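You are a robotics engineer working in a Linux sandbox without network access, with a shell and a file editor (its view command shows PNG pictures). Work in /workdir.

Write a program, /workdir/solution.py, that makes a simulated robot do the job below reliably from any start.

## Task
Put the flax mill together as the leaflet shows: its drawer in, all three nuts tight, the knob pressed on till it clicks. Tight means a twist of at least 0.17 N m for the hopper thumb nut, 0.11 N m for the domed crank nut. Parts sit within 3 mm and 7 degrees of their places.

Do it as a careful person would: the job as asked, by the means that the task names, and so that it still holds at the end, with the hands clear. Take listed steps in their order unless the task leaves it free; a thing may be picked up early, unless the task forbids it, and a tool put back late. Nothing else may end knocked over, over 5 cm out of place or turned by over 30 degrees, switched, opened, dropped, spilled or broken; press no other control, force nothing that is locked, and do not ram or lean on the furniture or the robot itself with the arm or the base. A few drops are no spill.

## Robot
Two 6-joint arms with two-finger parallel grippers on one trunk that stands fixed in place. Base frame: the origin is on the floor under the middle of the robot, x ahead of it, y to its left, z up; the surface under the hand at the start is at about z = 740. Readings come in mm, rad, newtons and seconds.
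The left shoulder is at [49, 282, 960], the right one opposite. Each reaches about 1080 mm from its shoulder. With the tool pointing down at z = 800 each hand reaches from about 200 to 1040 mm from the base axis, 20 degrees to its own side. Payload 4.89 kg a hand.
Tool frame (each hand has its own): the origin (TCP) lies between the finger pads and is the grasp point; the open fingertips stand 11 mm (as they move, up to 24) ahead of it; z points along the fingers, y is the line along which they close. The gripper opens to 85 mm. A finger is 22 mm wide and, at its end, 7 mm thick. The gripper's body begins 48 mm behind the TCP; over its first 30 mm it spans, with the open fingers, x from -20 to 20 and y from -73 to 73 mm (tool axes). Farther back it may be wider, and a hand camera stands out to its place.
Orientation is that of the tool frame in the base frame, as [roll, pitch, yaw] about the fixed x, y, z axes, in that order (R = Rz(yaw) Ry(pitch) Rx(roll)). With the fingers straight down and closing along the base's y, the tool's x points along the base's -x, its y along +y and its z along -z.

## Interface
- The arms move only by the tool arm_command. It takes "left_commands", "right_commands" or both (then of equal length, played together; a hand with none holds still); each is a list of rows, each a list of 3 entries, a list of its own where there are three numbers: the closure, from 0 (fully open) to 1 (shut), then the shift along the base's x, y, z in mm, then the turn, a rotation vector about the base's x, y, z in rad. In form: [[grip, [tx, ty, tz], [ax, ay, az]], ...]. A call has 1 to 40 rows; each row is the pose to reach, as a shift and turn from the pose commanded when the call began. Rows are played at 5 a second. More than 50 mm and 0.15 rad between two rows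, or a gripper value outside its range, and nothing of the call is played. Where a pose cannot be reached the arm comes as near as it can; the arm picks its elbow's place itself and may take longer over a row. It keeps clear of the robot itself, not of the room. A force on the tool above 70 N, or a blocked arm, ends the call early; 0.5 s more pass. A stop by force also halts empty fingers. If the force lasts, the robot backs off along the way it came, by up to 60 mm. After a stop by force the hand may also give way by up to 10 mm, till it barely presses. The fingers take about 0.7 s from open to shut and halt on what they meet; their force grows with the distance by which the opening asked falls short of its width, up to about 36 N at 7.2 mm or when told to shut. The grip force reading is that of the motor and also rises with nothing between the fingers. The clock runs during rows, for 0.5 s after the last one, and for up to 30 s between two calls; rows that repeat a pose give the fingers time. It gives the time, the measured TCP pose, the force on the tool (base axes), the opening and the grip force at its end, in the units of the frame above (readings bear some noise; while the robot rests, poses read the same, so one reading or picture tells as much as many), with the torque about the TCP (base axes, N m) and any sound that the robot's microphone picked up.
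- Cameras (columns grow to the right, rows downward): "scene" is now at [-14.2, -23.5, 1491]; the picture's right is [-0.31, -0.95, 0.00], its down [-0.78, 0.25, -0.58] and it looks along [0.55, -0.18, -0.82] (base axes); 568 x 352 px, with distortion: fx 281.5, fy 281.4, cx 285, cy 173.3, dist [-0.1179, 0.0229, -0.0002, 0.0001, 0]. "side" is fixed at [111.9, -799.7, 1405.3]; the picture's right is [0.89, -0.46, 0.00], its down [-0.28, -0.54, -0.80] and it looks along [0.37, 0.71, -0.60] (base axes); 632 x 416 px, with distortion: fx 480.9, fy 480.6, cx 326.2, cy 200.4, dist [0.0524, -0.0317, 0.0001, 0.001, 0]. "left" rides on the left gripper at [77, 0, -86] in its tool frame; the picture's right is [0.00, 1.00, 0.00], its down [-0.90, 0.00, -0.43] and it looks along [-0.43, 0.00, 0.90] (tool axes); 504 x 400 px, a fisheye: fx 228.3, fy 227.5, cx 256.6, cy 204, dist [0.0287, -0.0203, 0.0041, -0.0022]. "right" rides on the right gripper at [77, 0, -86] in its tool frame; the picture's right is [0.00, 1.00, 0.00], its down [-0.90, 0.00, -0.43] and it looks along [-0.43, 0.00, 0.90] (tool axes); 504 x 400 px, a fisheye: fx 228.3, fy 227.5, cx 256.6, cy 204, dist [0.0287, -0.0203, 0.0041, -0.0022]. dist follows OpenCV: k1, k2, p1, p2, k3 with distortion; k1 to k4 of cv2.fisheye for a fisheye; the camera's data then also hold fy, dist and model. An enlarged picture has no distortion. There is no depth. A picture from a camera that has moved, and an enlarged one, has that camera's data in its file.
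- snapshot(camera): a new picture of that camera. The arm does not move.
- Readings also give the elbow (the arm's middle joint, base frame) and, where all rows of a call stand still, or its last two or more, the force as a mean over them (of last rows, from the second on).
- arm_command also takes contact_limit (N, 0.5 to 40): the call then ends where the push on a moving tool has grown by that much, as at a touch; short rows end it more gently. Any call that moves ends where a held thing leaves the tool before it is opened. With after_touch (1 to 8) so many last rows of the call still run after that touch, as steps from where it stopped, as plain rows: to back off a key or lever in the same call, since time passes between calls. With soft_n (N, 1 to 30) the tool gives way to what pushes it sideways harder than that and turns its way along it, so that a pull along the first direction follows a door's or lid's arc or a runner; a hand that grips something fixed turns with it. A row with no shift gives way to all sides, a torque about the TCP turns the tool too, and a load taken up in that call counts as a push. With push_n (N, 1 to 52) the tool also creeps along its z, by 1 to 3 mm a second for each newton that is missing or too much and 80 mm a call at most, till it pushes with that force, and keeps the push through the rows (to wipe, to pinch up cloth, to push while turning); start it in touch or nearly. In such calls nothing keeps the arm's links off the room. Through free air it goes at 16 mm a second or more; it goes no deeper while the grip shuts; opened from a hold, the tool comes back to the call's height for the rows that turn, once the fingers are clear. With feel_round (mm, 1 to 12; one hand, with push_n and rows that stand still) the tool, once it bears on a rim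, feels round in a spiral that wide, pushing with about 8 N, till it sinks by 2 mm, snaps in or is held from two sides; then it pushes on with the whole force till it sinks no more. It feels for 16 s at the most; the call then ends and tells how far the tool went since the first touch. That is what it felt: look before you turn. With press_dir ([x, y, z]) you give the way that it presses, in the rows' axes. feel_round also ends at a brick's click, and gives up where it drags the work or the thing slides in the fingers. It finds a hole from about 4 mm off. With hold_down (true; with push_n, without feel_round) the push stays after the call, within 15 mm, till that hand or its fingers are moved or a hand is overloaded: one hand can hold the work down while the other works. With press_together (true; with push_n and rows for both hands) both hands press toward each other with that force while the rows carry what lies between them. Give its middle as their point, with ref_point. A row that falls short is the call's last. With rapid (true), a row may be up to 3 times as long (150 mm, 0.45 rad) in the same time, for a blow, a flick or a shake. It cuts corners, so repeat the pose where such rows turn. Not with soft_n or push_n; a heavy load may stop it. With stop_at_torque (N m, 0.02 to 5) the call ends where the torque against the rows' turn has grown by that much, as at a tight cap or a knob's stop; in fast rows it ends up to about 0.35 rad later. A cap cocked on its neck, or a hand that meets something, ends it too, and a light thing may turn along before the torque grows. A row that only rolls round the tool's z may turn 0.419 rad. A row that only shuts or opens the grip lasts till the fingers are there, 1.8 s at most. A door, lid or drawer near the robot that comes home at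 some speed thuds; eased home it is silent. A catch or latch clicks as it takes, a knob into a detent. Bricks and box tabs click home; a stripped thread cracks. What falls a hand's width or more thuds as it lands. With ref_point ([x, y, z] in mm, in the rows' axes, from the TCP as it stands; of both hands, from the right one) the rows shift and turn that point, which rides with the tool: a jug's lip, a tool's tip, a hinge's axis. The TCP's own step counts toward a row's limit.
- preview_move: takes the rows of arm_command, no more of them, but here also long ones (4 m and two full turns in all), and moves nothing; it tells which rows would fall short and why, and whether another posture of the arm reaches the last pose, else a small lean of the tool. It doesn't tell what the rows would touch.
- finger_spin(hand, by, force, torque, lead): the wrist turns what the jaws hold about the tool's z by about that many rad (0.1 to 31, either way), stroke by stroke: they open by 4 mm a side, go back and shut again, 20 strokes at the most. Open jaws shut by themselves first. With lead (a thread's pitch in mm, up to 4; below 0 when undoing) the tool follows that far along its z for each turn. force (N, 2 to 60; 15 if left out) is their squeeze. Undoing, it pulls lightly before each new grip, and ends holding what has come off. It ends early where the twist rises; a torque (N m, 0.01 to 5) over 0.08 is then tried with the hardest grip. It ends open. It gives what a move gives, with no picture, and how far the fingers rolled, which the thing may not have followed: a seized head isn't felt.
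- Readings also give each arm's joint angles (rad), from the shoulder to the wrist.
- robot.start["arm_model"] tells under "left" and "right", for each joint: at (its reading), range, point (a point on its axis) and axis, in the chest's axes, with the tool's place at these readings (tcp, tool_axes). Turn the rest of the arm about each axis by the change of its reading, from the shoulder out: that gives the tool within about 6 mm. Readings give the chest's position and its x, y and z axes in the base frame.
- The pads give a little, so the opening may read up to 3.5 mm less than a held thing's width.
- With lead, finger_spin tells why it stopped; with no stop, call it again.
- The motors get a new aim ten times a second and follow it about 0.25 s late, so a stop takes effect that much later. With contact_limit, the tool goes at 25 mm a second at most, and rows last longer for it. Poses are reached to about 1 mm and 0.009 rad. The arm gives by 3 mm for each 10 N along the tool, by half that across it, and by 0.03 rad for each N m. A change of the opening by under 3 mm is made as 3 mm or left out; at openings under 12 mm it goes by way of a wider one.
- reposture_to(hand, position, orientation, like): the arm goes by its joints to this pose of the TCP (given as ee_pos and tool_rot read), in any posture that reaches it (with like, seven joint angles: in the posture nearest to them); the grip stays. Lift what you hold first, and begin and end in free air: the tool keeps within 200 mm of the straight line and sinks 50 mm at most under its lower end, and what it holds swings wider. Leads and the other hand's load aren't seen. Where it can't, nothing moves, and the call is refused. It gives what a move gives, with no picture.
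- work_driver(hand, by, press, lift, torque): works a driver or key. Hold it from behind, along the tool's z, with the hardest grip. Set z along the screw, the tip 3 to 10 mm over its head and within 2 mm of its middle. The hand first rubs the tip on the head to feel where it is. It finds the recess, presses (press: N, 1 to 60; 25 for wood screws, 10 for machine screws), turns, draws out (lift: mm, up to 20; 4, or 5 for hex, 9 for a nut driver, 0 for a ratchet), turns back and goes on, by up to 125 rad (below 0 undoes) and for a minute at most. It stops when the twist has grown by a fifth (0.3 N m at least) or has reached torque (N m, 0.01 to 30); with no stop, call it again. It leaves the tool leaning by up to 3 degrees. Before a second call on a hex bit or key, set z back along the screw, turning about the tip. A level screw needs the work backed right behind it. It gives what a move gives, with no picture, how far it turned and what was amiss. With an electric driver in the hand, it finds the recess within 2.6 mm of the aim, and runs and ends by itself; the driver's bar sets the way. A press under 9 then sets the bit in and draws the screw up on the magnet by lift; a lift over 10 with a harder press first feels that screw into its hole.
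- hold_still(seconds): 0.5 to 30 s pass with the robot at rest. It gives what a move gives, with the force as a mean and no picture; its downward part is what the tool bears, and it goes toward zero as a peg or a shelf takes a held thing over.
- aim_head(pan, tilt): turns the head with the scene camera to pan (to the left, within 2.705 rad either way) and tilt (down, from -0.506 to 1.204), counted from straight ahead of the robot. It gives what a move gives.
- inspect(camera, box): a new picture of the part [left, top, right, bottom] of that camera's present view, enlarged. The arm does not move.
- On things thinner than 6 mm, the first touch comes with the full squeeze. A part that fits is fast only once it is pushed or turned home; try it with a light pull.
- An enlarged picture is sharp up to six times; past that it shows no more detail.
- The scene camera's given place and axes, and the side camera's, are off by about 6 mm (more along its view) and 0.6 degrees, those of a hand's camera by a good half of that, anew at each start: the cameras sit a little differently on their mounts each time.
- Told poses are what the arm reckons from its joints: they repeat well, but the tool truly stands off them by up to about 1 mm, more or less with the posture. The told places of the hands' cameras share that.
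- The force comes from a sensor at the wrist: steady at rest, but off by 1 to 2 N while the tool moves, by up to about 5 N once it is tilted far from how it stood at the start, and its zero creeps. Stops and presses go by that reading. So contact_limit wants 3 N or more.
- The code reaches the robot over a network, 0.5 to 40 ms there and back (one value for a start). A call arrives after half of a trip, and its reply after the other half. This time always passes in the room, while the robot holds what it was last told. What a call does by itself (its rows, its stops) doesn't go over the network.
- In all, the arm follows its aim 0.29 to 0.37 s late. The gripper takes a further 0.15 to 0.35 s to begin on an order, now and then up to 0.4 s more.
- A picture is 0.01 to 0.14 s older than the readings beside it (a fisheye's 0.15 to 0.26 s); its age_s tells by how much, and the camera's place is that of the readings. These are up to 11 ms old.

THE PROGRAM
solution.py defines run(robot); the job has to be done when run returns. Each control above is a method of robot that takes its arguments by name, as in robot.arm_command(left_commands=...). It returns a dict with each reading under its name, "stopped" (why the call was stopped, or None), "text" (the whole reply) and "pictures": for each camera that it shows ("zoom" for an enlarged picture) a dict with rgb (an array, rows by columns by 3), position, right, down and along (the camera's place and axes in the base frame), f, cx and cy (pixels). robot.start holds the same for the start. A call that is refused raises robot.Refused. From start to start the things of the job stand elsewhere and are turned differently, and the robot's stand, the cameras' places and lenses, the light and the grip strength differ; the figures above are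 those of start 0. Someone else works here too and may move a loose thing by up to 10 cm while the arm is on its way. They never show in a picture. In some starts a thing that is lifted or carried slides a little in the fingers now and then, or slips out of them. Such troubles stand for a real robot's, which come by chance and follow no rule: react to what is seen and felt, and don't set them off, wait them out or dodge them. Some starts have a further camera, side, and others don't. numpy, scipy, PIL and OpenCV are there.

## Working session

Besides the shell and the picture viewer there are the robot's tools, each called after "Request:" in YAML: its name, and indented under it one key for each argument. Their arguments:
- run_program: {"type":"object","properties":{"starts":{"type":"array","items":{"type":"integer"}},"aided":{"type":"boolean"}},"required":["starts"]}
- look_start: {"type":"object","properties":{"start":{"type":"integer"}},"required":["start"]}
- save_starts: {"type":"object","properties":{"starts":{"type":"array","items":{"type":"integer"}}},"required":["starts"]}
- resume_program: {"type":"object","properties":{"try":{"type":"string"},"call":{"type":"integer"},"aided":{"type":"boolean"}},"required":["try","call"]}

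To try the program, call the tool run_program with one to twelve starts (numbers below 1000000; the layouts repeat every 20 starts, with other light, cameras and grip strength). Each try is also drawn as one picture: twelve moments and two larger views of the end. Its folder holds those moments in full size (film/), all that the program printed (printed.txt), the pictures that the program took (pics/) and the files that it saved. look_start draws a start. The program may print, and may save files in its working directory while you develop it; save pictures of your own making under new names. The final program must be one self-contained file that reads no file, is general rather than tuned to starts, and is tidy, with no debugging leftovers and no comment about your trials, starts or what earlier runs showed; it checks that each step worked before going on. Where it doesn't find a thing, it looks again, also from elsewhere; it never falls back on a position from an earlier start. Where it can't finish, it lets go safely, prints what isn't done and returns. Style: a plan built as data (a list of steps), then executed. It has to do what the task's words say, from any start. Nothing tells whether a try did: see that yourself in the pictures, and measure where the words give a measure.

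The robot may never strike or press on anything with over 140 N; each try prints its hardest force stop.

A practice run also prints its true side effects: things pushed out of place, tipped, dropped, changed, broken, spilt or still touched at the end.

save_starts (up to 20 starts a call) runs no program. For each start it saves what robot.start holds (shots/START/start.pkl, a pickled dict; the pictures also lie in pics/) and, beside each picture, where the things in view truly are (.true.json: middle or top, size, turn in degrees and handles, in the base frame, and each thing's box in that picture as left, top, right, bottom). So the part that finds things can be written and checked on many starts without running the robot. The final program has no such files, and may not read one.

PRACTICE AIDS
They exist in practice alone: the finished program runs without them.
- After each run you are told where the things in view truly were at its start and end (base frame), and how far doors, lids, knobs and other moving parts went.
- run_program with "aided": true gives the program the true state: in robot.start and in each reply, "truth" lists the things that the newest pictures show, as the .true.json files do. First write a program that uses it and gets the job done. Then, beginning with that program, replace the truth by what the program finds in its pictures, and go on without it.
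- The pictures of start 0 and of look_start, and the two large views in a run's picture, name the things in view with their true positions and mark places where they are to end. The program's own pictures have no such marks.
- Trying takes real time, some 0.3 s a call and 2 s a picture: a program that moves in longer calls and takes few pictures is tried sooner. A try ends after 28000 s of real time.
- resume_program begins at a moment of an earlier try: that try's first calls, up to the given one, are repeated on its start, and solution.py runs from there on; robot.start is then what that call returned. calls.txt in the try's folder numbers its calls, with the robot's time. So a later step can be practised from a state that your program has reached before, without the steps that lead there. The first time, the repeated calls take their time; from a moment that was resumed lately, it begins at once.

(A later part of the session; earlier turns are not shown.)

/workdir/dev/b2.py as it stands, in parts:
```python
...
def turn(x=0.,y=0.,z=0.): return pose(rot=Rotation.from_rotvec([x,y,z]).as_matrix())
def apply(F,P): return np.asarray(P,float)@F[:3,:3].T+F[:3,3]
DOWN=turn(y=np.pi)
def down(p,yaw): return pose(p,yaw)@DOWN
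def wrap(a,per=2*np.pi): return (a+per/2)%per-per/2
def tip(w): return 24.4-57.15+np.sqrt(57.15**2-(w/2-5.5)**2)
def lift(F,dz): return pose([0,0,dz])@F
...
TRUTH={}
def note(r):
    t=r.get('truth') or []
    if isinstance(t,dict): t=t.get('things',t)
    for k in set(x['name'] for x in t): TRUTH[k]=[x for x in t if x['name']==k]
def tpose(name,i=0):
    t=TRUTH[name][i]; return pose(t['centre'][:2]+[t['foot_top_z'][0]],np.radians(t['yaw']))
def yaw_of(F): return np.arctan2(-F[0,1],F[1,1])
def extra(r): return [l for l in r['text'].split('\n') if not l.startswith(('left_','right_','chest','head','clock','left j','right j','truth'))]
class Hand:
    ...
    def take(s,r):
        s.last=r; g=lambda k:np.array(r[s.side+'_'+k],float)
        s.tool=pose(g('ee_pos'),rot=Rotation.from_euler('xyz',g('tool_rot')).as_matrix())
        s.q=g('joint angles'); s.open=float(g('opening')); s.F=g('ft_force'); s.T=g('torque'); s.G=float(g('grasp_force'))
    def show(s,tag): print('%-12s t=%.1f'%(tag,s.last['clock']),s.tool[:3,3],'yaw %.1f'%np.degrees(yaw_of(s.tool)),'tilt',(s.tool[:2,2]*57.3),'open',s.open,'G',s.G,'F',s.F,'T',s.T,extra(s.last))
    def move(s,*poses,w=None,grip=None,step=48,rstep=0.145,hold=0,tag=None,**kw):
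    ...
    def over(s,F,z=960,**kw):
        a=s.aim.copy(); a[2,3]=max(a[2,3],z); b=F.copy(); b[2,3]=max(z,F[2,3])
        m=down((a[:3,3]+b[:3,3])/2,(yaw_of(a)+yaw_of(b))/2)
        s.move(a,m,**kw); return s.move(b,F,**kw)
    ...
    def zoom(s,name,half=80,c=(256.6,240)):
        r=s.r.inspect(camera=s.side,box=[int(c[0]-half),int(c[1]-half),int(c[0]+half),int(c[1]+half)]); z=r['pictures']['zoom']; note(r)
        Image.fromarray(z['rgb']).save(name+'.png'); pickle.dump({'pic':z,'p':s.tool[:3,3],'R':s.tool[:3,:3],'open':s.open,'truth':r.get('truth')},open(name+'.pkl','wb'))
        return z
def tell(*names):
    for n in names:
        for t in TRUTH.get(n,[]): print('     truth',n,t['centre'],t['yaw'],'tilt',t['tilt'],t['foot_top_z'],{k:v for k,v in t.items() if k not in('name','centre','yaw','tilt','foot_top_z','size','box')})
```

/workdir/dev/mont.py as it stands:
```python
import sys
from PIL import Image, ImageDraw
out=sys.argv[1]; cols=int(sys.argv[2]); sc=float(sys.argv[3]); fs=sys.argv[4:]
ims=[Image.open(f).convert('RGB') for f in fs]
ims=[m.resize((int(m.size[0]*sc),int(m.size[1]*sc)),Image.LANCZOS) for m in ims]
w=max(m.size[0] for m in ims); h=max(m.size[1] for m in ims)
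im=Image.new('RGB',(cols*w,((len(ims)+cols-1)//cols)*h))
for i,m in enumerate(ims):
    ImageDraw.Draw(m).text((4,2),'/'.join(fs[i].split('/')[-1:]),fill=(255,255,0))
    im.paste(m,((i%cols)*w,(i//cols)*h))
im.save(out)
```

View /workdir/pics/m1.png

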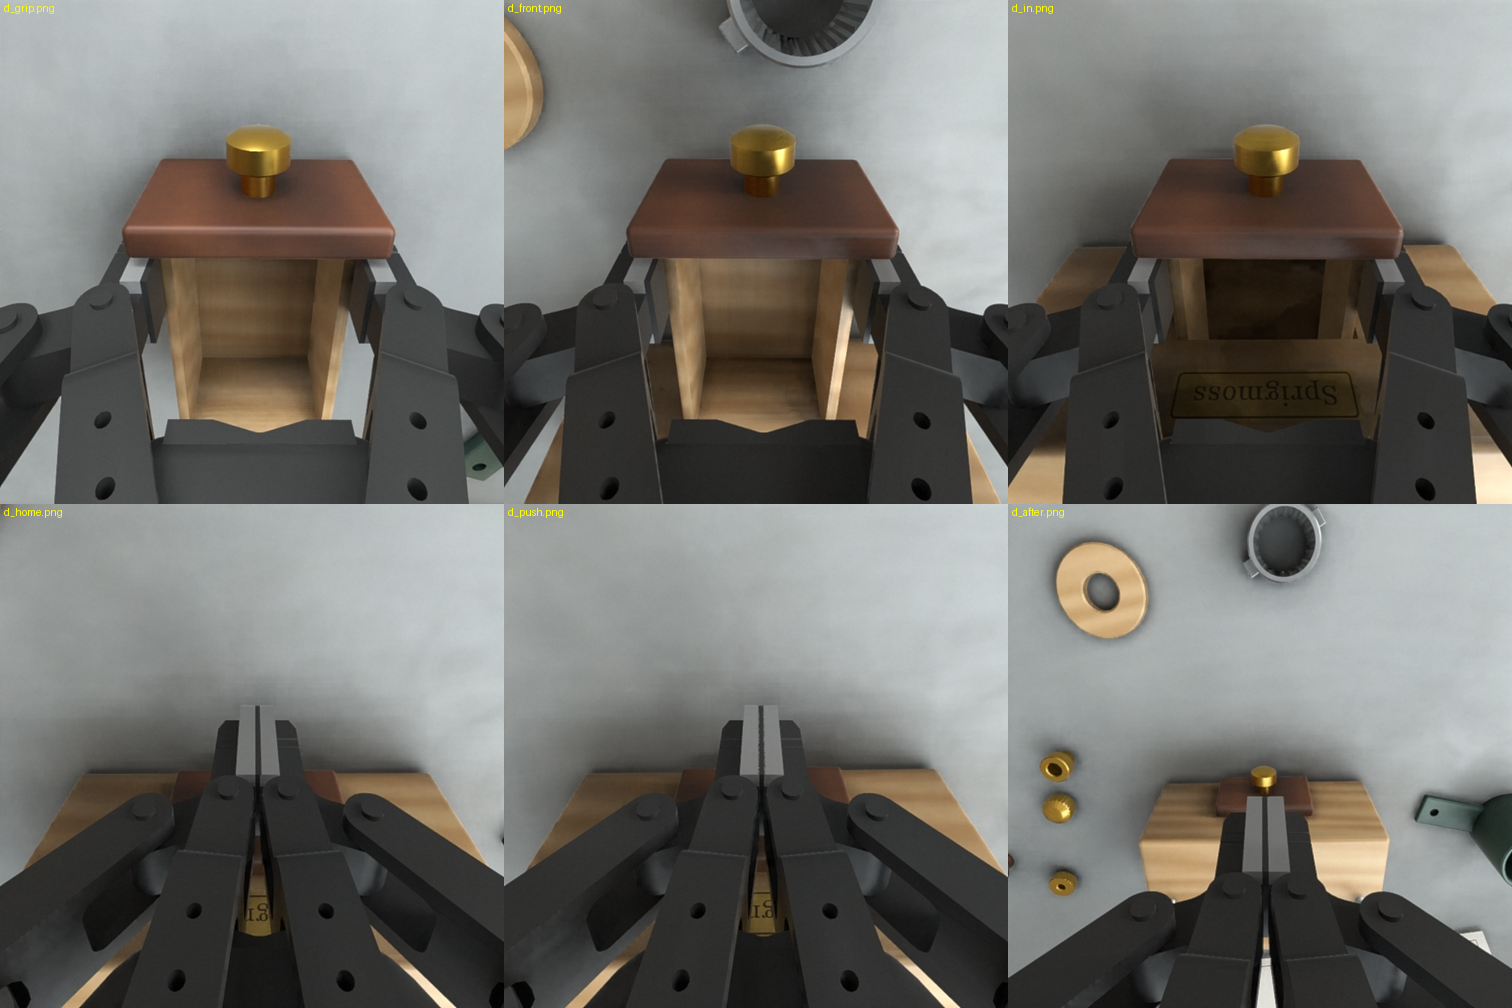

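```bash
cd /workdir; cat > dev/e5.py <<'EOF'
def run(robot):
    note(robot.start); L,R=Hand(robot,'left'),Hand(robot,'right')
    L.move(down([450,250,1000],0),w=85); note(robot.snapshot(camera='side')); note(robot.snapshot(camera='scene'))
    B=tpose('mill body')
    def job(H,name,w,ztip,gy,per,seat,drop,name2,Fp=None,wo=None):
        D=tpose(name) if Fp is None else Fp
        y1=wrap(np.radians(TRUTH[name][0]['yaw'])+gy,per); y2=wrap(yaw_of(B@DOWN)+gy,per)
        g=down(D[:3,3]+[0,0,ztip+tip(w)],y1)
        H.over(lift(g,40),w=wo or w+20,z=990); H.zoom(name2+'_pre',80); H.move(g,contact_limit=8,tag='at '+name); H.move(grip=1,tag='grip'); H.zoom(name2+'_grip',70); tell(name)
        off=H.tool[:3,3]-D[:3,3]
        H.move(lift(H.aim,30),hold=2,tag='lifted')
        G=down(B[:3,3]+[0,0,seat+off[2]],y2)
        H.over(lift(G,drop+15),z=G[2,3]+drop+30); H.move(lift(G,drop),tag='hover'); print('   aim',G[:3,3]); H.zoom(name2+'_hover',90); tell(name)
        H.move(lift(G,-4),contact_limit=6,tag='down'); H.zoom(name2+'_down',90); tell(name,'mill body')
        H.move(w=w+14,tag='open'); H.move(lift(H.aim,60)); H.zoom(name2+'_after',70,(256.6,215)); tell(name)
    job(L,'burr ring',43.8,14,np.pi/2,np.pi,68,18,'ring')
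    job(L,'burr spindle',6.6,85.5,0,np.pi/2,68,28,'spin',wo=30)
    job(L,'mill hopper',57.8,34,0,np.pi,80,98,'hop')
EOF
cat dev/b2.py dev/e5.py > solution.py
```

```text
(no output)
```

Request:
resume_program:
  try: "006_start3"
  call: 22
  aided: true

```text
start 3: the program ran to its end; ended at 96 s after 51 calls; force stops 0; side effects: none; picture: runs/007_start3/film.png
truly, at the start (base frame, mm): mill body middle [584.0, -66.0, 789.0], turned -98.0 degrees; burr ring middle [377.0, -25.0, 751.0], turned -154.0 degrees; burr spindle middle [679.0, -52.0, 792.0], turned 14.0 degrees; mill hopper middle [616.0, 140.0, 766.0], turned -110.0 degrees; flanged bush middle [504.0, -216.0, 751.0], turned 20.0 degrees; hopper cover middle [388.0, -147.0, 744.0], turned -82.0 degrees; spacer collar middle [513.0, -338.0, 745.0], turned 176.0 degrees; mill crank middle [381.0, -348.0, 752.0], turned 85.0 degrees; meal drawer middle [460.0, 212.0, 761.0], turned -176.0 degrees; hopper thumb nut middle [679.0, -178.0, 747.0], turned 75.0 degrees; hopper thumb nut middle [623.0, -258.0, 747.0], turned 70.0 degrees; domed crank nut middle [545.0, -233.0, 749.0], turned 1.0 degrees; crank knob middle [596.0, -311.0, 756.0], turned 165.0 degrees; leaflet middle [850.0, -72.0, 873.0], turned -87.0 degrees
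truly, at the end (base frame, mm): mill body middle [597.0, -67.0, 789.0], turned -97.0 degrees; burr ring middle [598.0, -67.0, 819.0], turned -97.0 degrees; burr spindle middle [597.0, -67.0, 860.0], turned -7.0 degrees; mill hopper middle [597.0, -67.0, 846.0], turned -97.0 degrees; flanged bush middle [504.0, -216.0, 751.0], turned 20.0 degrees; hopper cover middle [388.0, -147.0, 744.0], turned -82.0 degrees; spacer collar middle [513.0, -338.0, 745.0], turned 176.0 degrees; mill crank middle [381.0, -348.0, 752.0], turned 85.0 degrees; meal drawer middle [578.0, -64.0, 773.0], turned -97.0 degrees; hopper thumb nut middle [679.0, -178.0, 747.0], turned 75.0 degrees; hopper thumb nut middle [623.0, -258.0, 747.0], turned 70.0 degrees; domed crank nut middle [545.0, -233.0, 749.0], turned 1.0 degrees; crank knob middle [596.0, -311.0, 756.0], turned 165.0 degrees; leaflet middle [850.0, -72.0, 873.0], turned -87.0 degrees
.8] yaw 14.3 tilt [-0.06 -0.23] open 6.6 G 44.8 F [0.6 0.1 0.4] T [-0.06  0.07  0.01] []
     truth burr spindle [679.0, -52.0, 792.0] 14.0 tilt 0 [740.0, 844.0] {}
lifted       t=64.6 [679.2 -52.  879.5] yaw 14.3 tilt [-0.06 -0.23] open 6.6 G 45.1 F [ 0.2  0.  -1.3] T [0.01 0.03 0.  ] []
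hover        t=68.3 [597.4 -66.9 945.7] yaw -6.9 tilt [-0.   -0.03] open 6.6 G 44.8 F [ 0.1  0.3 -0.7] T [-0.04  0.    0.02] []
   aim [597.  -67.  917.8]
     truth burr spindle [597.0, -66.0, 888.0] -7.0 tilt 0 [836.0, 940.0] {}
down         t=70.7 [598.  -67.1 917.6] yaw -6.9 tilt [ 0.1 -0.1] open 6.6 G 45.3 F [-0.3  0.1  0.7] T [-0.04 -0.1   0.03] ["stopped in row 1 (left hand): the force on the tool changed by as much as was asked; the commanded pose now lies on the row's line, as far along as the tool got"]
     truth burr spindle [597.0, -67.0, 860.0] -7.0 tilt 0 [808.0, 912.0] {}
     truth mill body [597.0, -67.0, 789.0] -97.0 tilt 0 [740.0, 839.0] {}
open         t=72.1 [598.  -67.2 917.6] yaw -6.9 tilt [ 0.1 -0.1] open 21.3 G 0.1 F [-0.3  0.   0. ] T [ 0.01 -0.04  0.02] []
     truth burr spindle [597.0, -67.0, 860.0] -7.0 tilt 0 [808.0, 912.0] {}
at mill hopper t=80.2 [615.2 140.  793.9] yaw 70.0 tilt [-0.18 -0.24] open 78.0 G 0.0 F [0.2 0.2 0.4] T [-0.03  0.02  0.01] []
grip         t=82.4 [615.2 140.  793.9] yaw 70.0 tilt [-0.18 -0.24] open 56.0 G 44.7 F [ 0.3 -0.1  0.3] T [ 0.    0.01 -0.05] []
     truth mill hopper [616.0, 140.0, 766.0] -110.0 tilt 0 [740.0, 792.0] {}
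lifted       t=83.9 [615.5 139.9 823.9] yaw 70.0 tilt [-0.18 -0.24] open 56.0 G 44.2 F [ 0.   0.1 -3.9] T [-0.04  0.   -0.02] []
hover        t=88.3 [596.9 -67.  972.2] yaw 82.8 tilt [-0.24 -0.26] open 56.0 G 44.9 F [-0.2 -0.2 -3.1] T [ 0.04 -0.01  0.01] []
   aim [597.  -67.  873.9]
     truth mill hopper [597.0, -67.0, 944.0] -97.0 tilt 0 [918.0, 971.0] {}
down         t=93.6 [596.9 -67.  873.9] yaw 82.8 tilt [-0.24 -0.26] open 56.0 G 44.5 F [ 0.2  0.8 -2.2] T [-0.13 -0.01  0.  ] ["stopped in row 3 (left hand): the force on the tool changed by as much as was asked; the commanded pose now lies on the row's line, as far along as the tool got"]
     truth mill hopper [597.0, -67.0, 846.0] -97.0 tilt 0 [820.0, 872.0] {}
     truth mill body [597.0, -67.0, 789.0] -97.0 tilt 0 [740.0, 839.0] {}
open         t=95.0 [596.9 -67.  873.9] yaw 82.8 tilt [-0.24 -0.26] open 71.8 G 0.0 F [-0.3  0.3  0. ] T [-0.05 -0.05  0.01] []
     truth mill hopper [597.0, -67.0, 846.0] -97.0 tilt 0 [820.0, 872.0] {}
```

```bash
cd /workdir; r=runs/007_start3; head -20 $r/printed.txt | cut -c1-220; python3 dev/mont.py pics/m1.png 5 0.8 $r/ring_{pre,grip,hover,down,after}.png $r/spin_{pre,grip,hover,down,after}.png $r/hop_{pre,grip,hover,down,after}.png; tail -3 $r/calls.txt | cut -c1-200
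```

```text
at burr ring t=42.8 [377.6 -25.  776.5] yaw -64.2 tilt [-0.29 -0.14] open 64.0 G 0.1 F [0.1 0.1 0. ] T [-0.01  0.01  0.01] []
grip         t=45.0 [377.6 -25.  776.2] yaw -64.2 tilt [-0.29 -0.14] open 42.3 G 45.3 F [-0.2  0.5  0. ] T [-0.03 -0.02  0.01] []
     truth burr ring [378.0, -25.0, 751.0] -154.0 tilt 0 [740.0, 762.0] {}
lifted       t=46.5 [377.2 -24.6 805.9] yaw -64.2 tilt [-0.29 -0.14] open 42.3 G 44.6 F [-0.2  0.1 -1.7] T [-0.01 -0.03 -0.03] []
hover        t=50.9 [597.4 -67.  862.4] yaw -7.1 tilt [-0.01 -0.09] open 42.3 G 44.7 F [ 0.4  0.4 -1.1] T [-0.05  0.05  0.02] []
   aim [597.  -67.  844.2]
     truth burr ring [598.0, -67.0, 837.0] -97.0 tilt 0 [826.0, 848.0] {}
down         t=52.9 [597.  -66.8 844.3] yaw -7.2 tilt [-0.01 -0.09] open 42.3 G 44.9 F [ 0.  -0.1  0.7] T [0.01 0.01 0.01] ["stopped in row 1 (left hand): the force on the tool changed by as much as was asked; the comman
     truth burr ring [598.0, -67.0, 819.0] -97.0 tilt 0 [808.0, 830.0] {}
     truth mill body [597.0, -67.0, 789.0] -97.0 tilt 0 [740.0, 839.0] {}
open         t=54.8 [597.  -66.8 844.3] yaw -7.2 tilt [-0.01 -0.09] open 58.1 G 0.1 F [ 0.1 -0.1  0.3] T [0.   0.01 0.02] []
     truth burr ring [598.0, -67.0, 819.0] -97.0 tilt 0 [808.0, 830.0] {}
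at burr spindle t=61.7 [679.5 -52.  849.7] yaw 13.8 tilt [-0.06 -0.23] open 30.1 G 0.0 F [0.2 0.3 0.1] T [-0.03  0.02  0.  ] []
grip         t=63.2 [679.5 -52.  849.8] yaw 14.3 tilt [-0.06 -0.23] open 6.6 G 44.8 F [0.6 0.1 0.4] T [-0.06  0.07  0.01] []
     truth burr spindle [679.0, -52.0, 792.0] 14.0 tilt 0 [740.0, 844.0] {}
lifted       t=64.6 [679.2 -52.  879.5] yaw 14.3 tilt [-0.06 -0.23] open 6.6 G 45.1 F [ 0.2  0.  -1.3] T [0.01 0.03 0.  ] []
hover        t=68.3 [597.4 -66.9 945.7] yaw -6.9 tilt [-0.   -0.03] open 6.6 G 44.8 F [ 0.1  0.3 -0.7] T [-0.04  0.    0.02] []
   aim [597.  -67.  917.8]
     truth burr spindle [597.0, -66.0, 888.0] -7.0 tilt 0 [836.0, 940.0] {}
down         t=70.7 [598.  -67.1 917.6] yaw -6.9 tilt [ 0.1 -0.1] open 6.6 G 45.3 F [-0.3  0.1  0.7] T [-0.04 -0.1   0.03] ["stopped in row 1 (left hand): the force on the tool changed by as much as was asked; the comman
71 95.0 s arm_command
72 96.1 s arm_command
73 96.2 s inspect
```

View /workdir/pics/m1.png

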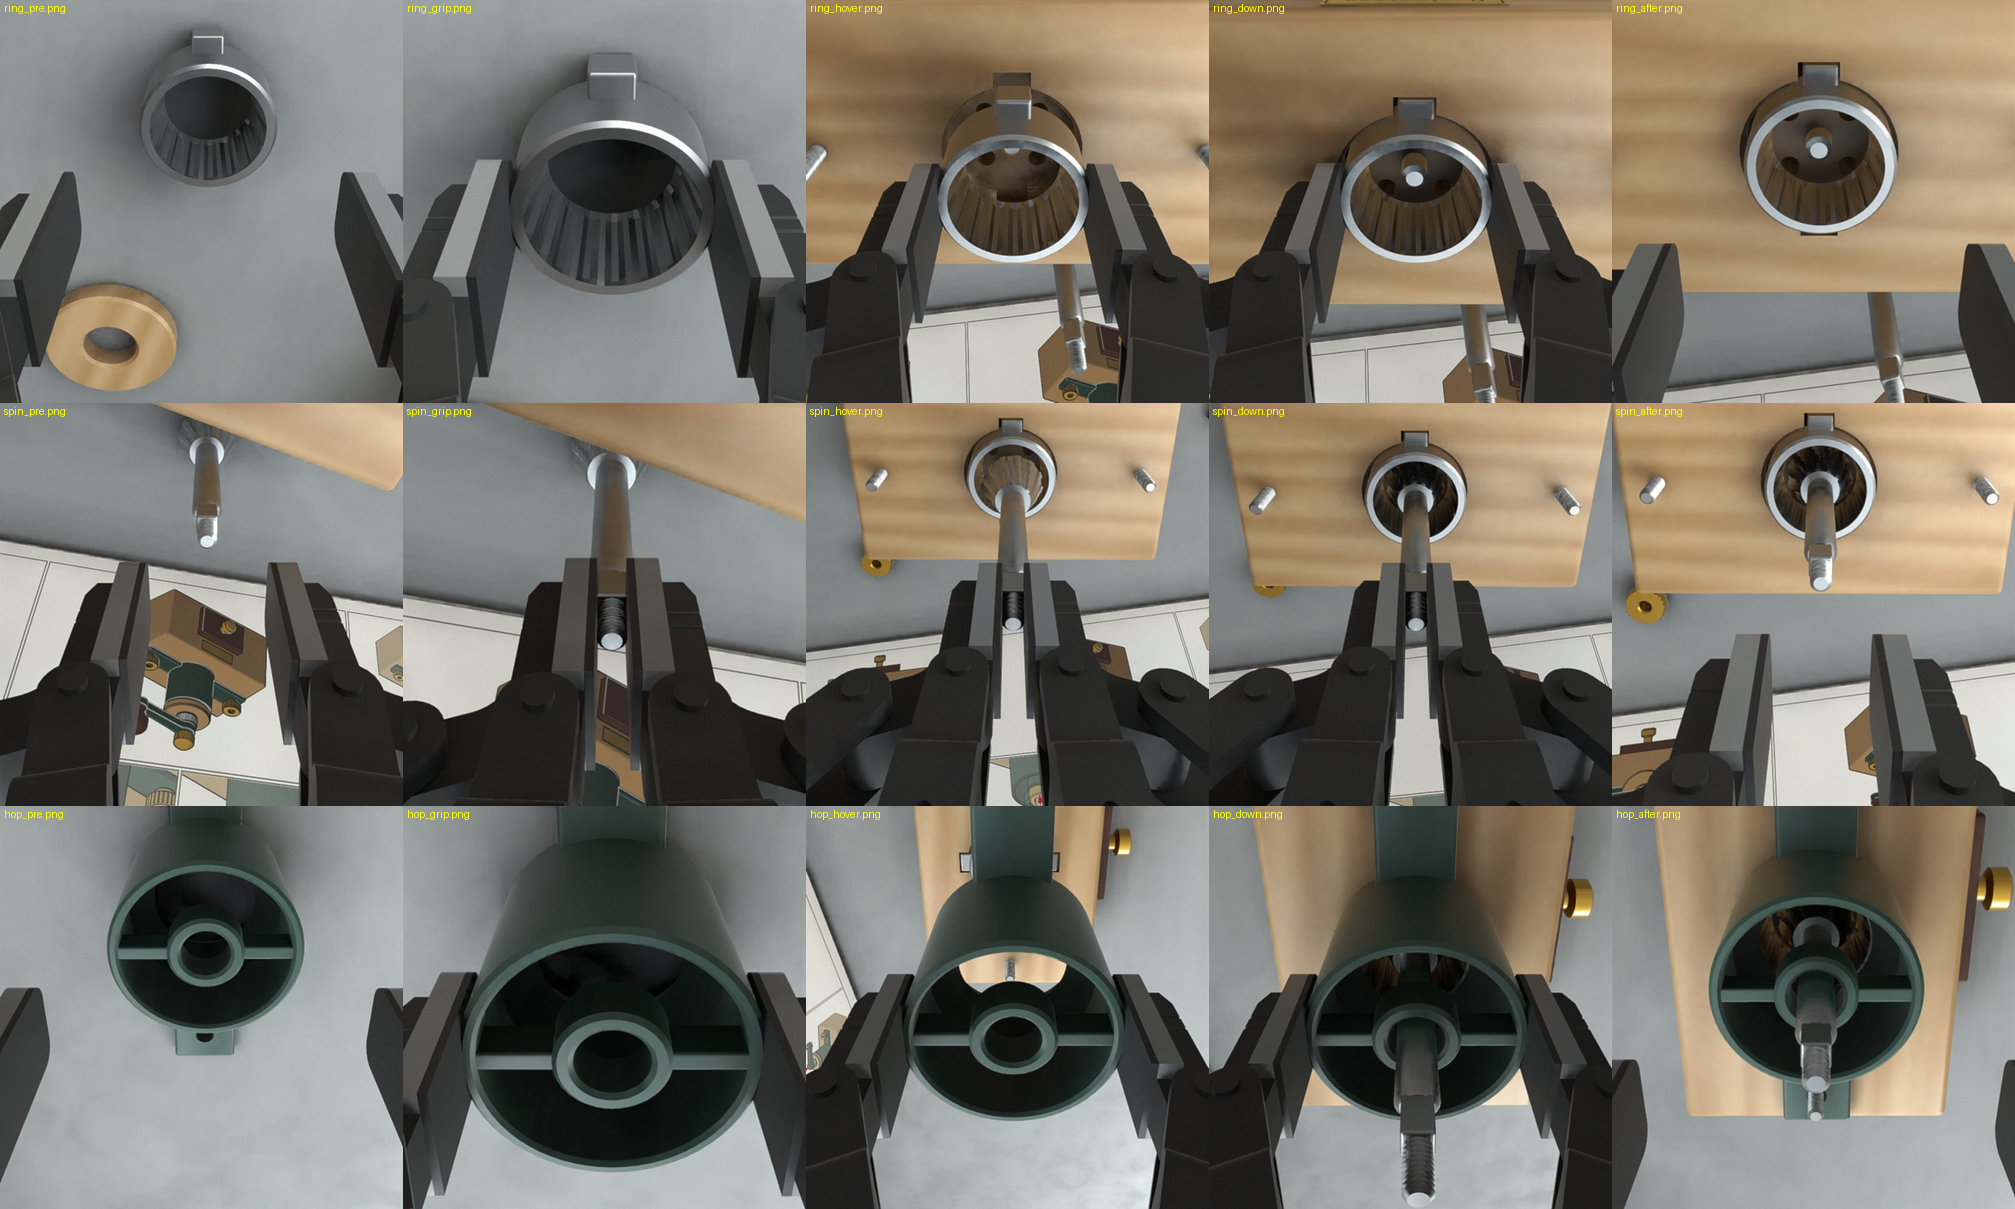

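```bash
cd /workdir; cat > dev/e6.py <<'EOF'
def run(robot):
    note(robot.start); L,R=Hand(robot,'left'),Hand(robot,'right')
    L.move(lift(L.aim,60)); L.move(down([450,350,1050],0),w=85); note(robot.snapshot(camera='side'))
    B=tpose('mill body'); H=R
    N=sorted(TRUTH['hopper thumb nut'],key=lambda t:t['centre'][0])[0]
    g=down(N['centre'][:2]+[740+5.5+tip(22)],0.8)
    H.over(lift(g,30),w=36,z=960); H.move(g,contact_limit=8,tag='at nut'); H.move(grip=1,tag='grip'); H.zoom('nut_grip',50)
    off=H.tool[2,3]-740
    G=down(apply(B,[66,0,99+off]),yaw_of(B@DOWN)+np.pi); print('aim',G[:3,3],np.degrees(yaw_of(G)))
    H.over(lift(G,20),z=960); H.move(lift(G,4),tag='hover'); H.zoom('nut_hover',60); tell('hopper thumb nut')
    H.move(lift(G,-16),contact_limit=5,tag='down'); H.zoom('nut_down',60); tell('hopper thumb nut')
    for by in (1.0,3.0,6.0):
        r=robot.finger_spin(hand='right',by=by,force=15,lead=1.0); H.take(r); H.aim=H.tool.copy(); H.show('spin %.1f'%by); H.zoom('nut_spin%d'%by,60); tell('hopper thumb nut','mill body','mill hopper')
EOF
cat dev/b2.py dev/e6.py > solution.py
```

```text
(no output)
```

Request:
resume_program:
  try: "007_start3"
  call: 72
  aided: true

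```text
start 3: the program ran to its end; ended at 168 s after 20 calls; force stops 0; side effects: none; picture: runs/008_start3/film.png
truly, at the start (base frame, mm): mill body middle [584.0, -66.0, 789.0], turned -98.0 degrees; burr ring middle [377.0, -25.0, 751.0], turned -154.0 degrees; burr spindle middle [679.0, -52.0, 792.0], turned 14.0 degrees; mill hopper middle [616.0, 140.0, 766.0], turned -110.0 degrees; flanged bush middle [504.0, -216.0, 751.0], turned 20.0 degrees; hopper cover middle [388.0, -147.0, 744.0], turned -82.0 degrees; spacer collar middle [513.0, -338.0, 745.0], turned 176.0 degrees; mill crank middle [381.0, -348.0, 752.0], turned 85.0 degrees; meal drawer middle [460.0, 212.0, 761.0], turned -176.0 degrees; hopper thumb nut middle [679.0, -178.0, 747.0], turned 75.0 degrees; hopper thumb nut middle [623.0, -258.0, 747.0], turned 70.0 degrees; domed crank nut middle [545.0, -233.0, 749.0], turned 1.0 degrees; crank knob middle [596.0, -311.0, 756.0], turned 165.0 degrees; leaflet middle [850.0, -72.0, 873.0], turned -87.0 degrees
truly, at the end (base frame, mm): mill body middle [597.0, -67.0, 789.0], turned -97.0 degrees; burr ring middle [597.0, -67.0, 819.0], turned -97.0 degrees; burr spindle middle [597.0, -67.0, 860.0], turned -7.0 degrees; mill hopper middle [597.0, -67.0, 846.0], turned -97.0 degrees; flanged bush middle [504.0, -216.0, 751.0], turned 20.0 degrees; hopper cover middle [388.0, -147.0, 744.0], turned -82.0 degrees; spacer collar middle [513.0, -338.0, 745.0], turned 176.0 degrees; mill crank middle [381.0, -348.0, 752.0], turned 85.0 degrees; meal drawer middle [578.0, -64.0, 773.0], turned -97.0 degrees; hopper thumb nut middle [679.0, -178.0, 747.0], turned 75.0 degrees; hopper thumb nut middle [589.0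, -133.0, 837.0], turned -101.0 degrees; domed crank nut middle [545.0, -233.0, 749.0], turned 1.0 degrees; crank knob middle [596.0, -311.0, 756.0], turned 165.0 degrees; leaflet middle [850.0, -72.0, 873.0], turned -87.0 degrees
at nut       t=106.4 [ 622.6 -257.7  769.6] yaw 45.8 tilt [0.18 0.14] open 36.0 G 0.2 F [-0.2 -0.1 -0.3] T [ 0.03 -0.03  0.01] []
grip         t=107.7 [ 622.5 -257.7  769.5] yaw 45.8 tilt [0.18 0.14] open 22.4 G 44.4 F [-0.1  0.  -0.2] T [-0.01 -0.01  0.01] []
aim [ 588.96 -132.51  868.5 ] 83.0
hover        t=112.6 [ 589.2 -132.7  873. ] yaw 83.1 tilt [0.12 0.22] open 22.4 G 44.5 F [-0.1 -0.3 -0.5] T [ 0.04 -0.02  0.01] []
     truth hopper thumb nut [679.0, -178.0, 747.0] 75.0 tilt 0 [740.0, 754.0] {}
     truth hopper thumb nut [589.0, -132.0, 850.0] 108.0 tilt 1 [843.0, 857.0] {}
down         t=114.2 [ 589.3 -132.9  861.5] yaw 83.1 tilt [0.05 0.11] open 22.4 G 44.6 F [ 0.5 -0.3  0.8] T [0.05 0.01 0.01] ["stopped in row 1 (right hand): the force on the tool changed by as much as was asked; the commanded pose now lies on the row's line, as far along as the tool got"]
     truth hopper thumb nut [679.0, -178.0, 747.0] 75.0 tilt 0 [740.0, 754.0] {}
     truth hopper thumb nut [589.0, -133.0, 839.0] 109.0 tilt 0 [832.0, 846.0] {}
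spin 1.0     t=120.9 [ 589.3 -132.9  861.3] yaw 26.0 tilt [-0.09  0.19] open 34.3 G 0.0 F [ 0.4 -0.6 -0.1] T [0.1  0.04 0.  ] ['fingers rolled: 0.995', 'strokes: 1']
     truth hopper thumb nut [679.0, -178.0, 747.0] 75.0 tilt 0 [740.0, 754.0] {}
     truth hopper thumb nut [589.0, -133.0, 839.0] 52.0 tilt 0 [832.0, 846.0] {}
     truth mill body [597.0, -67.0, 789.0] -97.0 tilt 0 [740.0, 839.0] {}
     truth mill hopper [597.0, -67.0, 846.0] -97.0 tilt 0 [820.0, 872.0] {}
spin 3.0     t=138.3 [ 589.2 -132.8  861. ] yaw -26.4 tilt [-0.01  0.24] open 34.3 G 0.0 F [ 0.4  0.  -0.6] T [0.01 0.05 0.  ] ['fingers rolled: 3.002', 'strokes: 3']
     truth hopper thumb nut [679.0, -178.0, 747.0] 75.0 tilt 0 [740.0, 754.0] {}
     truth hopper thumb nut [589.0, -133.0, 838.0] -119.0 tilt 0 [831.0, 845.0] {}
     truth mill body [597.0, -67.0, 789.0] -97.0 tilt 0 [740.0, 839.0] {}
     truth mill hopper [597.0, -67.0, 846.0] -97.0 tilt 0 [820.0, 872.0] {}
spin 6.0     t=168.3 [ 589.6 -133.2  860.3] yaw -10.3 tilt [-0.04  0.45] open 34.3 G 0.0 F [ 0.   0.2 -0.3] T [-0.02 -0.01 -0.01] ['fingers rolled: 6.004', 'strokes: 4']
     truth hopper thumb nut [679.0, -178.0, 747.0] 75.0 tilt 0 [740.0, 754.0] {}
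     truth hopper thumb nut [589.0, -133.0, 837.0] -101.0 tilt 0 [830.0, 844.0] {}
     truth mill body [597.0, -67.0, 789.0] -97.0 tilt 0 [740.0, 839.0] {}
     truth mill hopper [597.0, -67.0, 846.0] -97.0 tilt 0 [820.0, 872.0] {}
```

```bash
cd /workdir; tail -4 runs/008_start3/calls.txt; cat > dev/e7.py <<'EOF'
def run(robot):
    note(robot.start); L,R=Hand(robot,'left'),Hand(robot,'right'); H=R
    p=H.tool[:3,3].copy(); y0=np.radians(83); a=0.83
    H.move(down(p,y0+a),w=29,tag='start')
    shut,opn=1-14/85,1-29/85
    pitch=1.0
    for call in range(9):
        rows=[]; z=0
        for k in range(4):
            rows.append([shut,[0,0,z],[0,0,0]])
            for i in range(1,5): z-=pitch*2*a/4/6.283; rows.append([shut,[0,0,z],[0,0,-2*a*i/4]])
            rows.append([opn,[0,0,z],[0,0,-2*a]])
            for i in range(3,-1,-1): rows.append([opn,[0,0,z],[0,0,-2*a*i/4]])
        t0=time.time(); r=robot.arm_command(right_commands=rows,stop_at_torque=0.1); H.take(r); H.show('call %d %.0fs'%(call,time.time()-t0)); H.zoom('s%d'%call,60); tell('hopper thumb nut')
        if r['stopped']: break
    H.aim=H.tool.copy(); H.grip=shut if H.open<25 else opn
    tell('mill body')
    for i in range(3):
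        r=robot.hold_still(seconds=0.5); H.take(r); H.show('still')
EOF
cat dev/b2.py dev/e7.py > solution.py
```

```text
89 138.3 s finger_spin
90 138.4 s inspect
91 168.3 s finger_spin
92 168.4 s inspect
```

Request:
resume_program:
  try: "008_start3"
  call: 91
  aided: true

```text
start 3: the program ran to its end; ended at 237 s after 14 calls; force stops 0; side effects: mill nut1 is still touched; picture: runs/009_start3/film.png
truly, at the start (base frame, mm): mill body middle [584.0, -66.0, 789.0], turned -98.0 degrees; burr ring middle [377.0, -25.0, 751.0], turned -154.0 degrees; burr spindle middle [679.0, -52.0, 792.0], turned 14.0 degrees; mill hopper middle [616.0, 140.0, 766.0], turned -110.0 degrees; flanged bush middle [504.0, -216.0, 751.0], turned 20.0 degrees; hopper cover middle [388.0, -147.0, 744.0], turned -82.0 degrees; spacer collar middle [513.0, -338.0, 745.0], turned 176.0 degrees; mill crank middle [381.0, -348.0, 752.0], turned 85.0 degrees; meal drawer middle [460.0, 212.0, 761.0], turned -176.0 degrees; hopper thumb nut middle [679.0, -178.0, 747.0], turned 75.0 degrees; hopper thumb nut middle [623.0, -258.0, 747.0], turned 70.0 degrees; domed crank nut middle [545.0, -233.0, 749.0], turned 1.0 degrees; crank knob middle [596.0, -311.0, 756.0], turned 165.0 degrees; leaflet middle [850.0, -72.0, 873.0], turned -87.0 degrees
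truly, at the end (base frame, mm): mill body middle [597.0, -68.0, 789.0], turned -97.0 degrees; burr ring middle [597.0, -67.0, 819.0], turned -98.0 degrees; burr spindle middle [597.0, -67.0, 860.0], turned -8.0 degrees; mill hopper middle [597.0, -67.0, 846.0], turned -97.0 degrees; flanged bush middle [504.0, -216.0, 751.0], turned 20.0 degrees; hopper cover middle [388.0, -147.0, 744.0], turned -82.0 degrees; spacer collar middle [513.0, -338.0, 745.0], turned 176.0 degrees; mill crank middle [381.0, -348.0, 752.0], turned 85.0 degrees; meal drawer middle [577.0, -65.0, 773.0], turned -97.0 degrees; hopper thumb nut middle [679.0, -178.0, 747.0], turned 75.0 degrees; hopper thumb nut middle [589.0, -133.0, 833.0], turned 90.0 degrees; domed crank nut middle [545.0, -233.0, 749.0], turned 1.0 degrees; crank knob middle [596.0, -311.0, 756.0], turned 165.0 degrees; leaflet middle [850.0, -72.0, 873.0], turned -87.0 degrees
start        t=172.4 [ 589.3 -132.9  860.5] yaw 130.5 tilt [-0.34  0.08] open 29.0 G 0.0 F [-0.2 -0.6 -0.3] T [ 0.08 -0.06 -0.02] []
call 0 22s   t=187.1 [ 589.4 -133.3  859.3] yaw 130.5 tilt [-0.29 -0.25] open 29.0 G 0.0 F [-0.6 -0.2 -0.4] T [ 0.03 -0.11 -0.01] []
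     truth hopper thumb nut [679.0, -178.0, 747.0] 75.0 tilt 0 [740.0, 754.0] {}
     truth hopper thumb nut [589.0, -133.0, 836.0] -117.0 tilt 0 [829.0, 843.0] {}
call 1 18s   t=200.2 [ 589.6 -133.1  858.4] yaw 130.7 tilt [-0.36 -0.16] open 28.7 G 0.2 F [ 0.3  0.  -0.3] T [ 0.01  0.02 -0.01] []
     truth hopper thumb nut [679.0, -178.0, 747.0] 75.0 tilt 0 [740.0, 754.0] {}
     truth hopper thumb nut [589.0, -133.0, 835.0] -121.0 tilt 0 [828.0, 842.0] {}
call 2 20s   t=214.0 [ 589.6 -133.4  856.9] yaw 130.4 tilt [-0.34  0.08] open 28.7 G 0.2 F [ 0.1 -0.7 -0.2] T [ 0.1  -0.02 -0.01] []
     truth hopper thumb nut [679.0, -178.0, 747.0] 75.0 tilt 0 [740.0, 754.0] {}
     truth hopper thumb nut [589.0, -133.0, 834.0] -127.0 tilt 0 [827.0, 841.0] {}
call 3 21s   t=227.7 [ 589.  -133.2  855.8] yaw 130.3 tilt [-0.41 -0.19] open 29.0 G 0.1 F [-0.2  0.  -0.2] T [-0.01 -0.06 -0.01] []
     truth hopper thumb nut [679.0, -178.0, 747.0] 75.0 tilt 0 [740.0, 754.0] {}
     truth hopper thumb nut [589.0, -133.0, 833.0] -138.0 tilt 0 [826.0, 840.0] {}
call 4 9s    t=233.3 [ 588.8 -132.6  855.7] yaw 87.5 tilt [-0.5  -0.09] open 22.4 G 44.0 F [-0.9  1.  -0.6] T [ 0.08 -0.02 -0.15] ['stopped in row 15 (right hand): the torque grew by the amount asked; the commanded pose is now the measured one']
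     truth hopper thumb nut [679.0, -178.0, 747.0] 75.0 tilt 0 [740.0, 754.0] {}
     truth hopper thumb nut [589.0, -133.0, 833.0] 88.0 tilt 0 [826.0, 840.0] {}
     truth mill body [597.0, -68.0, 789.0] -97.0 tilt 0 [740.0, 839.0] {}
still        t=234.6 [ 588.8 -132.6  855.7] yaw 90.6 tilt [-0.49 -0.12] open 22.4 G 43.8 F [ 0.2  1.3 -0.3] T [ 0.06  0.04 -0.05] []
still        t=235.6 [ 588.8 -132.6  855.7] yaw 90.6 tilt [-0.49 -0.12] open 22.4 G 43.5 F [ 1.1  1.8 -0.6] T [ 0.05  0.01 -0.04] []
still        t=236.7 [ 588.8 -132.6  855.7] yaw 90.6 tilt [-0.49 -0.12] open 22.4 G 43.6 F [ 0.5  1.6 -0.1] T [ 0.05  0.04 -0.05] []
```

```bash
cd /workdir; tail -4 runs/009_start3/calls.txt; cat > dev/e8.py <<'EOF'
def run(robot):
    note(robot.start); L,R=Hand(robot,'left'),Hand(robot,'right'); H=R
    H.grip=1.0
    def step(d):
        H.move(H.aim@turn(z=d)); print('aim %.1f yaw %.1f q6 %.3f'%(np.degrees(yaw_of(H.aim)),np.degrees(yaw_of(H.tool)),H.q[6]),'Tz',H.T[2],H.F,H.open,extra(H.last))
    for i in range(10): step(-0.03)
    H.zoom('a',60); tell('hopper thumb nut','mill body')
    for i in range(26): step(0.03)
    H.zoom('b',60); tell('hopper thumb nut','mill body')
    for i in range(10): step(0.06)
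    H.zoom('c',60); tell('hopper thumb nut','mill body')
EOF
cat dev/b2.py dev/e8.py > solution.py
```

```text
102 233.4 s inspect
103 234.6 s hold_still
104 235.6 s hold_still
105 236.7 s hold_still
```

Request:
resume_program:
  try: "009_start3"
  call: 105
  aided: true

```text
start 3: the program ran to its end; ended at 278 s after 49 calls; force stops 0; side effects: mill nut1 is still touched; picture: runs/010_start3/film.png
truly, at the start (base frame, mm): mill body middle [584.0, -66.0, 789.0], turned -98.0 degrees; burr ring middle [377.0, -25.0, 751.0], turned -154.0 degrees; burr spindle middle [679.0, -52.0, 792.0], turned 14.0 degrees; mill hopper middle [616.0, 140.0, 766.0], turned -110.0 degrees; flanged bush middle [504.0, -216.0, 751.0], turned 20.0 degrees; hopper cover middle [388.0, -147.0, 744.0], turned -82.0 degrees; spacer collar middle [513.0, -338.0, 745.0], turned 176.0 degrees; mill crank middle [381.0, -348.0, 752.0], turned 85.0 degrees; meal drawer middle [460.0, 212.0, 761.0], turned -176.0 degrees; hopper thumb nut middle [679.0, -178.0, 747.0], turned 75.0 degrees; hopper thumb nut middle [623.0, -258.0, 747.0], turned 70.0 degrees; domed crank nut middle [545.0, -233.0, 749.0], turned 1.0 degrees; crank knob middle [596.0, -311.0, 756.0], turned 165.0 degrees; leaflet middle [850.0, -72.0, 873.0], turned -87.0 degrees
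truly, at the end (base frame, mm): mill body middle [597.0, -68.0, 789.0], turned -97.0 degrees; burr spindle middle [597.0, -67.0, 860.0], turned -8.0 degrees; mill hopper middle [597.0, -67.0, 846.0], turned -97.0 degrees; flanged bush middle [504.0, -216.0, 751.0], turned 20.0 degrees; hopper cover middle [388.0, -147.0, 744.0], turned -82.0 degrees; spacer collar middle [513.0, -338.0, 745.0], turned 176.0 degrees; mill crank middle [381.0, -348.0, 752.0], turned 85.0 degrees; meal drawer middle [577.0, -65.0, 773.0], turned -97.0 degrees; hopper thumb nut middle [679.0, -178.0, 747.0], turned 75.0 degrees; hopper thumb nut middle [588.0, -133.0, 833.0], turned 70.0 degrees; domed crank nut middle [545.0, -233.0, 749.0], turned 1.0 degrees; crank knob middle [596.0, -311.0, 756.0], turned 165.0 degrees; leaflet middle [850.0, -72.0, 873.0], turned -87.0 degrees
.1 -0.1] 22.4 []
aim 100.9 yaw 101.0 q6 -1.489 Tz 0.08 [ 0.1 -0.1 -0.2] 22.4 []
aim 99.2 yaw 99.2 q6 -1.457 Tz 0.09 [-0.7 -0.3  0.4] 22.4 []
aim 97.5 yaw 97.5 q6 -1.429 Tz 0.11 [ 0.9 -0.2 -0.7] 22.4 []
aim 95.8 yaw 95.9 q6 -1.400 Tz 0.11 [-1.3 -0.7  0.9] 22.4 []
aim 94.1 yaw 94.4 q6 -1.375 Tz 0.15 [-0.3 -0.5 -0.4] 22.4 []
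aim 92.3 yaw 92.6 q6 -1.342 Tz 0.14 [ 0.3 -0.2 -0.6] 22.4 []
aim 90.6 yaw 90.7 q6 -1.311 Tz 0.15 [ 1.5  0.4 -0.1] 22.4 []
aim 88.9 yaw 89.2 q6 -1.283 Tz 0.2 [-0.1 -0.3 -0.1] 22.0 []
aim 87.2 yaw 87.3 q6 -1.251 Tz 0.16 [ 1.3  0.6 -0.8] 22.0 []
aim 85.5 yaw 85.7 q6 -1.223 Tz 0.23 [ 0.6  0.  -0.3] 22.0 []
aim 83.7 yaw 84.0 q6 -1.192 Tz 0.22 [ 0.8  0.6 -0.3] 22.4 []
aim 82.0 yaw 82.3 q6 -1.164 Tz 0.23 [-0.3  0.5 -0.2] 22.4 []
aim 80.3 yaw 80.6 q6 -1.134 Tz 0.25 [ 0.1 -0.3 -0.2] 22.4 []
aim 78.6 yaw 79.0 q6 -1.107 Tz 0.28 [-0.5 -1.1  0.6] 22.4 []
aim 76.9 yaw 77.4 q6 -1.079 Tz 0.3 [-0.9 -0.5  1. ] 22.4 []
aim 75.1 yaw 75.8 q6 -1.049 Tz 0.28 [ 0.4  0.4 -0.2] 22.4 []
aim 73.4 yaw 73.9 q6 -1.016 Tz 0.36 [-1.1  0.   0.5] 22.4 []
aim 71.7 yaw 72.3 q6 -0.988 Tz 0.27 [ 1.  -0.5 -0.4] 22.4 []
aim 70.0 yaw 70.7 q6 -0.962 Tz 0.36 [-1.1 -0.2  1.5] 22.4 []
aim 68.3 yaw 68.7 q6 -0.927 Tz 0.4 [-0.2  0.2 -0.4] 22.4 []
aim 66.6 yaw 67.2 q6 -0.899 Tz 0.34 [ 1.  -0.4 -0.5] 22.8 []
aim 64.8 yaw 65.4 q6 -0.869 Tz 0.3 [ 0.6  2.8 -0.1] 22.8 []
aim 63.1 yaw 63.8 q6 -0.841 Tz 0.34 [-0.9 -0.4  1.1] 22.8 []
     truth hopper thumb nut [679.0, -178.0, 747.0] 75.0 tilt 0 [740.0, 754.0] {}
     truth hopper thumb nut [589.0, -133.0, 833.0] 72.0 tilt 0 [826.0, 840.0] {}
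     truth mill body [597.0, -68.0, 789.0] -97.0 tilt 0 [740.0, 839.0] {}
aim 59.7 yaw 59.9 q6 -0.775 Tz 0.25 [ 0.8 -0.5 -0.6] 22.8 []
aim 56.2 yaw 56.6 q6 -0.712 Tz 0.22 [ 0.1 -0.5 -0.1] 22.8 []
aim 52.8 yaw 53.1 q6 -0.653 Tz 0.16 [ 0.9  0.  -0.7] 22.8 []
aim 49.4 yaw 49.5 q6 -0.590 Tz 0.13 [-0.1 -0.6 -0.2] 22.8 []
aim 45.9 yaw 46.0 q6 -0.529 Tz 0.03 [ 0.1 -0.4 -0.4] 22.4 []
aim 42.5 yaw 42.7 q6 -0.471 Tz 0.15 [ 0.1 -0.3 -0.2] 22.4 []
aim 39.1 yaw 39.6 q6 -0.417 Tz 0.24 [ 0.2 -0.6 -0.5] 22.4 []
aim 35.6 yaw 36.1 q6 -0.356 Tz 0.36 [ 0.8 -0.9 -0.4] 22.4 []
aim 32.2 yaw 32.6 q6 -0.297 Tz 0.31 [ 0.4 -1.3 -0.7] 22.8 []
aim 28.7 yaw 29.2 q6 -0.237 Tz 0.33 [ 0.1 -0.7 -0.5] 22.8 []
     truth hopper thumb nut [679.0, -178.0, 747.0] 75.0 tilt 0 [740.0, 754.0] {}
     truth hopper thumb nut [588.0, -133.0, 833.0] 70.0 tilt 0 [826.0, 840.0] {}
     truth mill body [597.0, -68.0, 789.0] -97.0 tilt 0 [740.0, 839.0] {}
```

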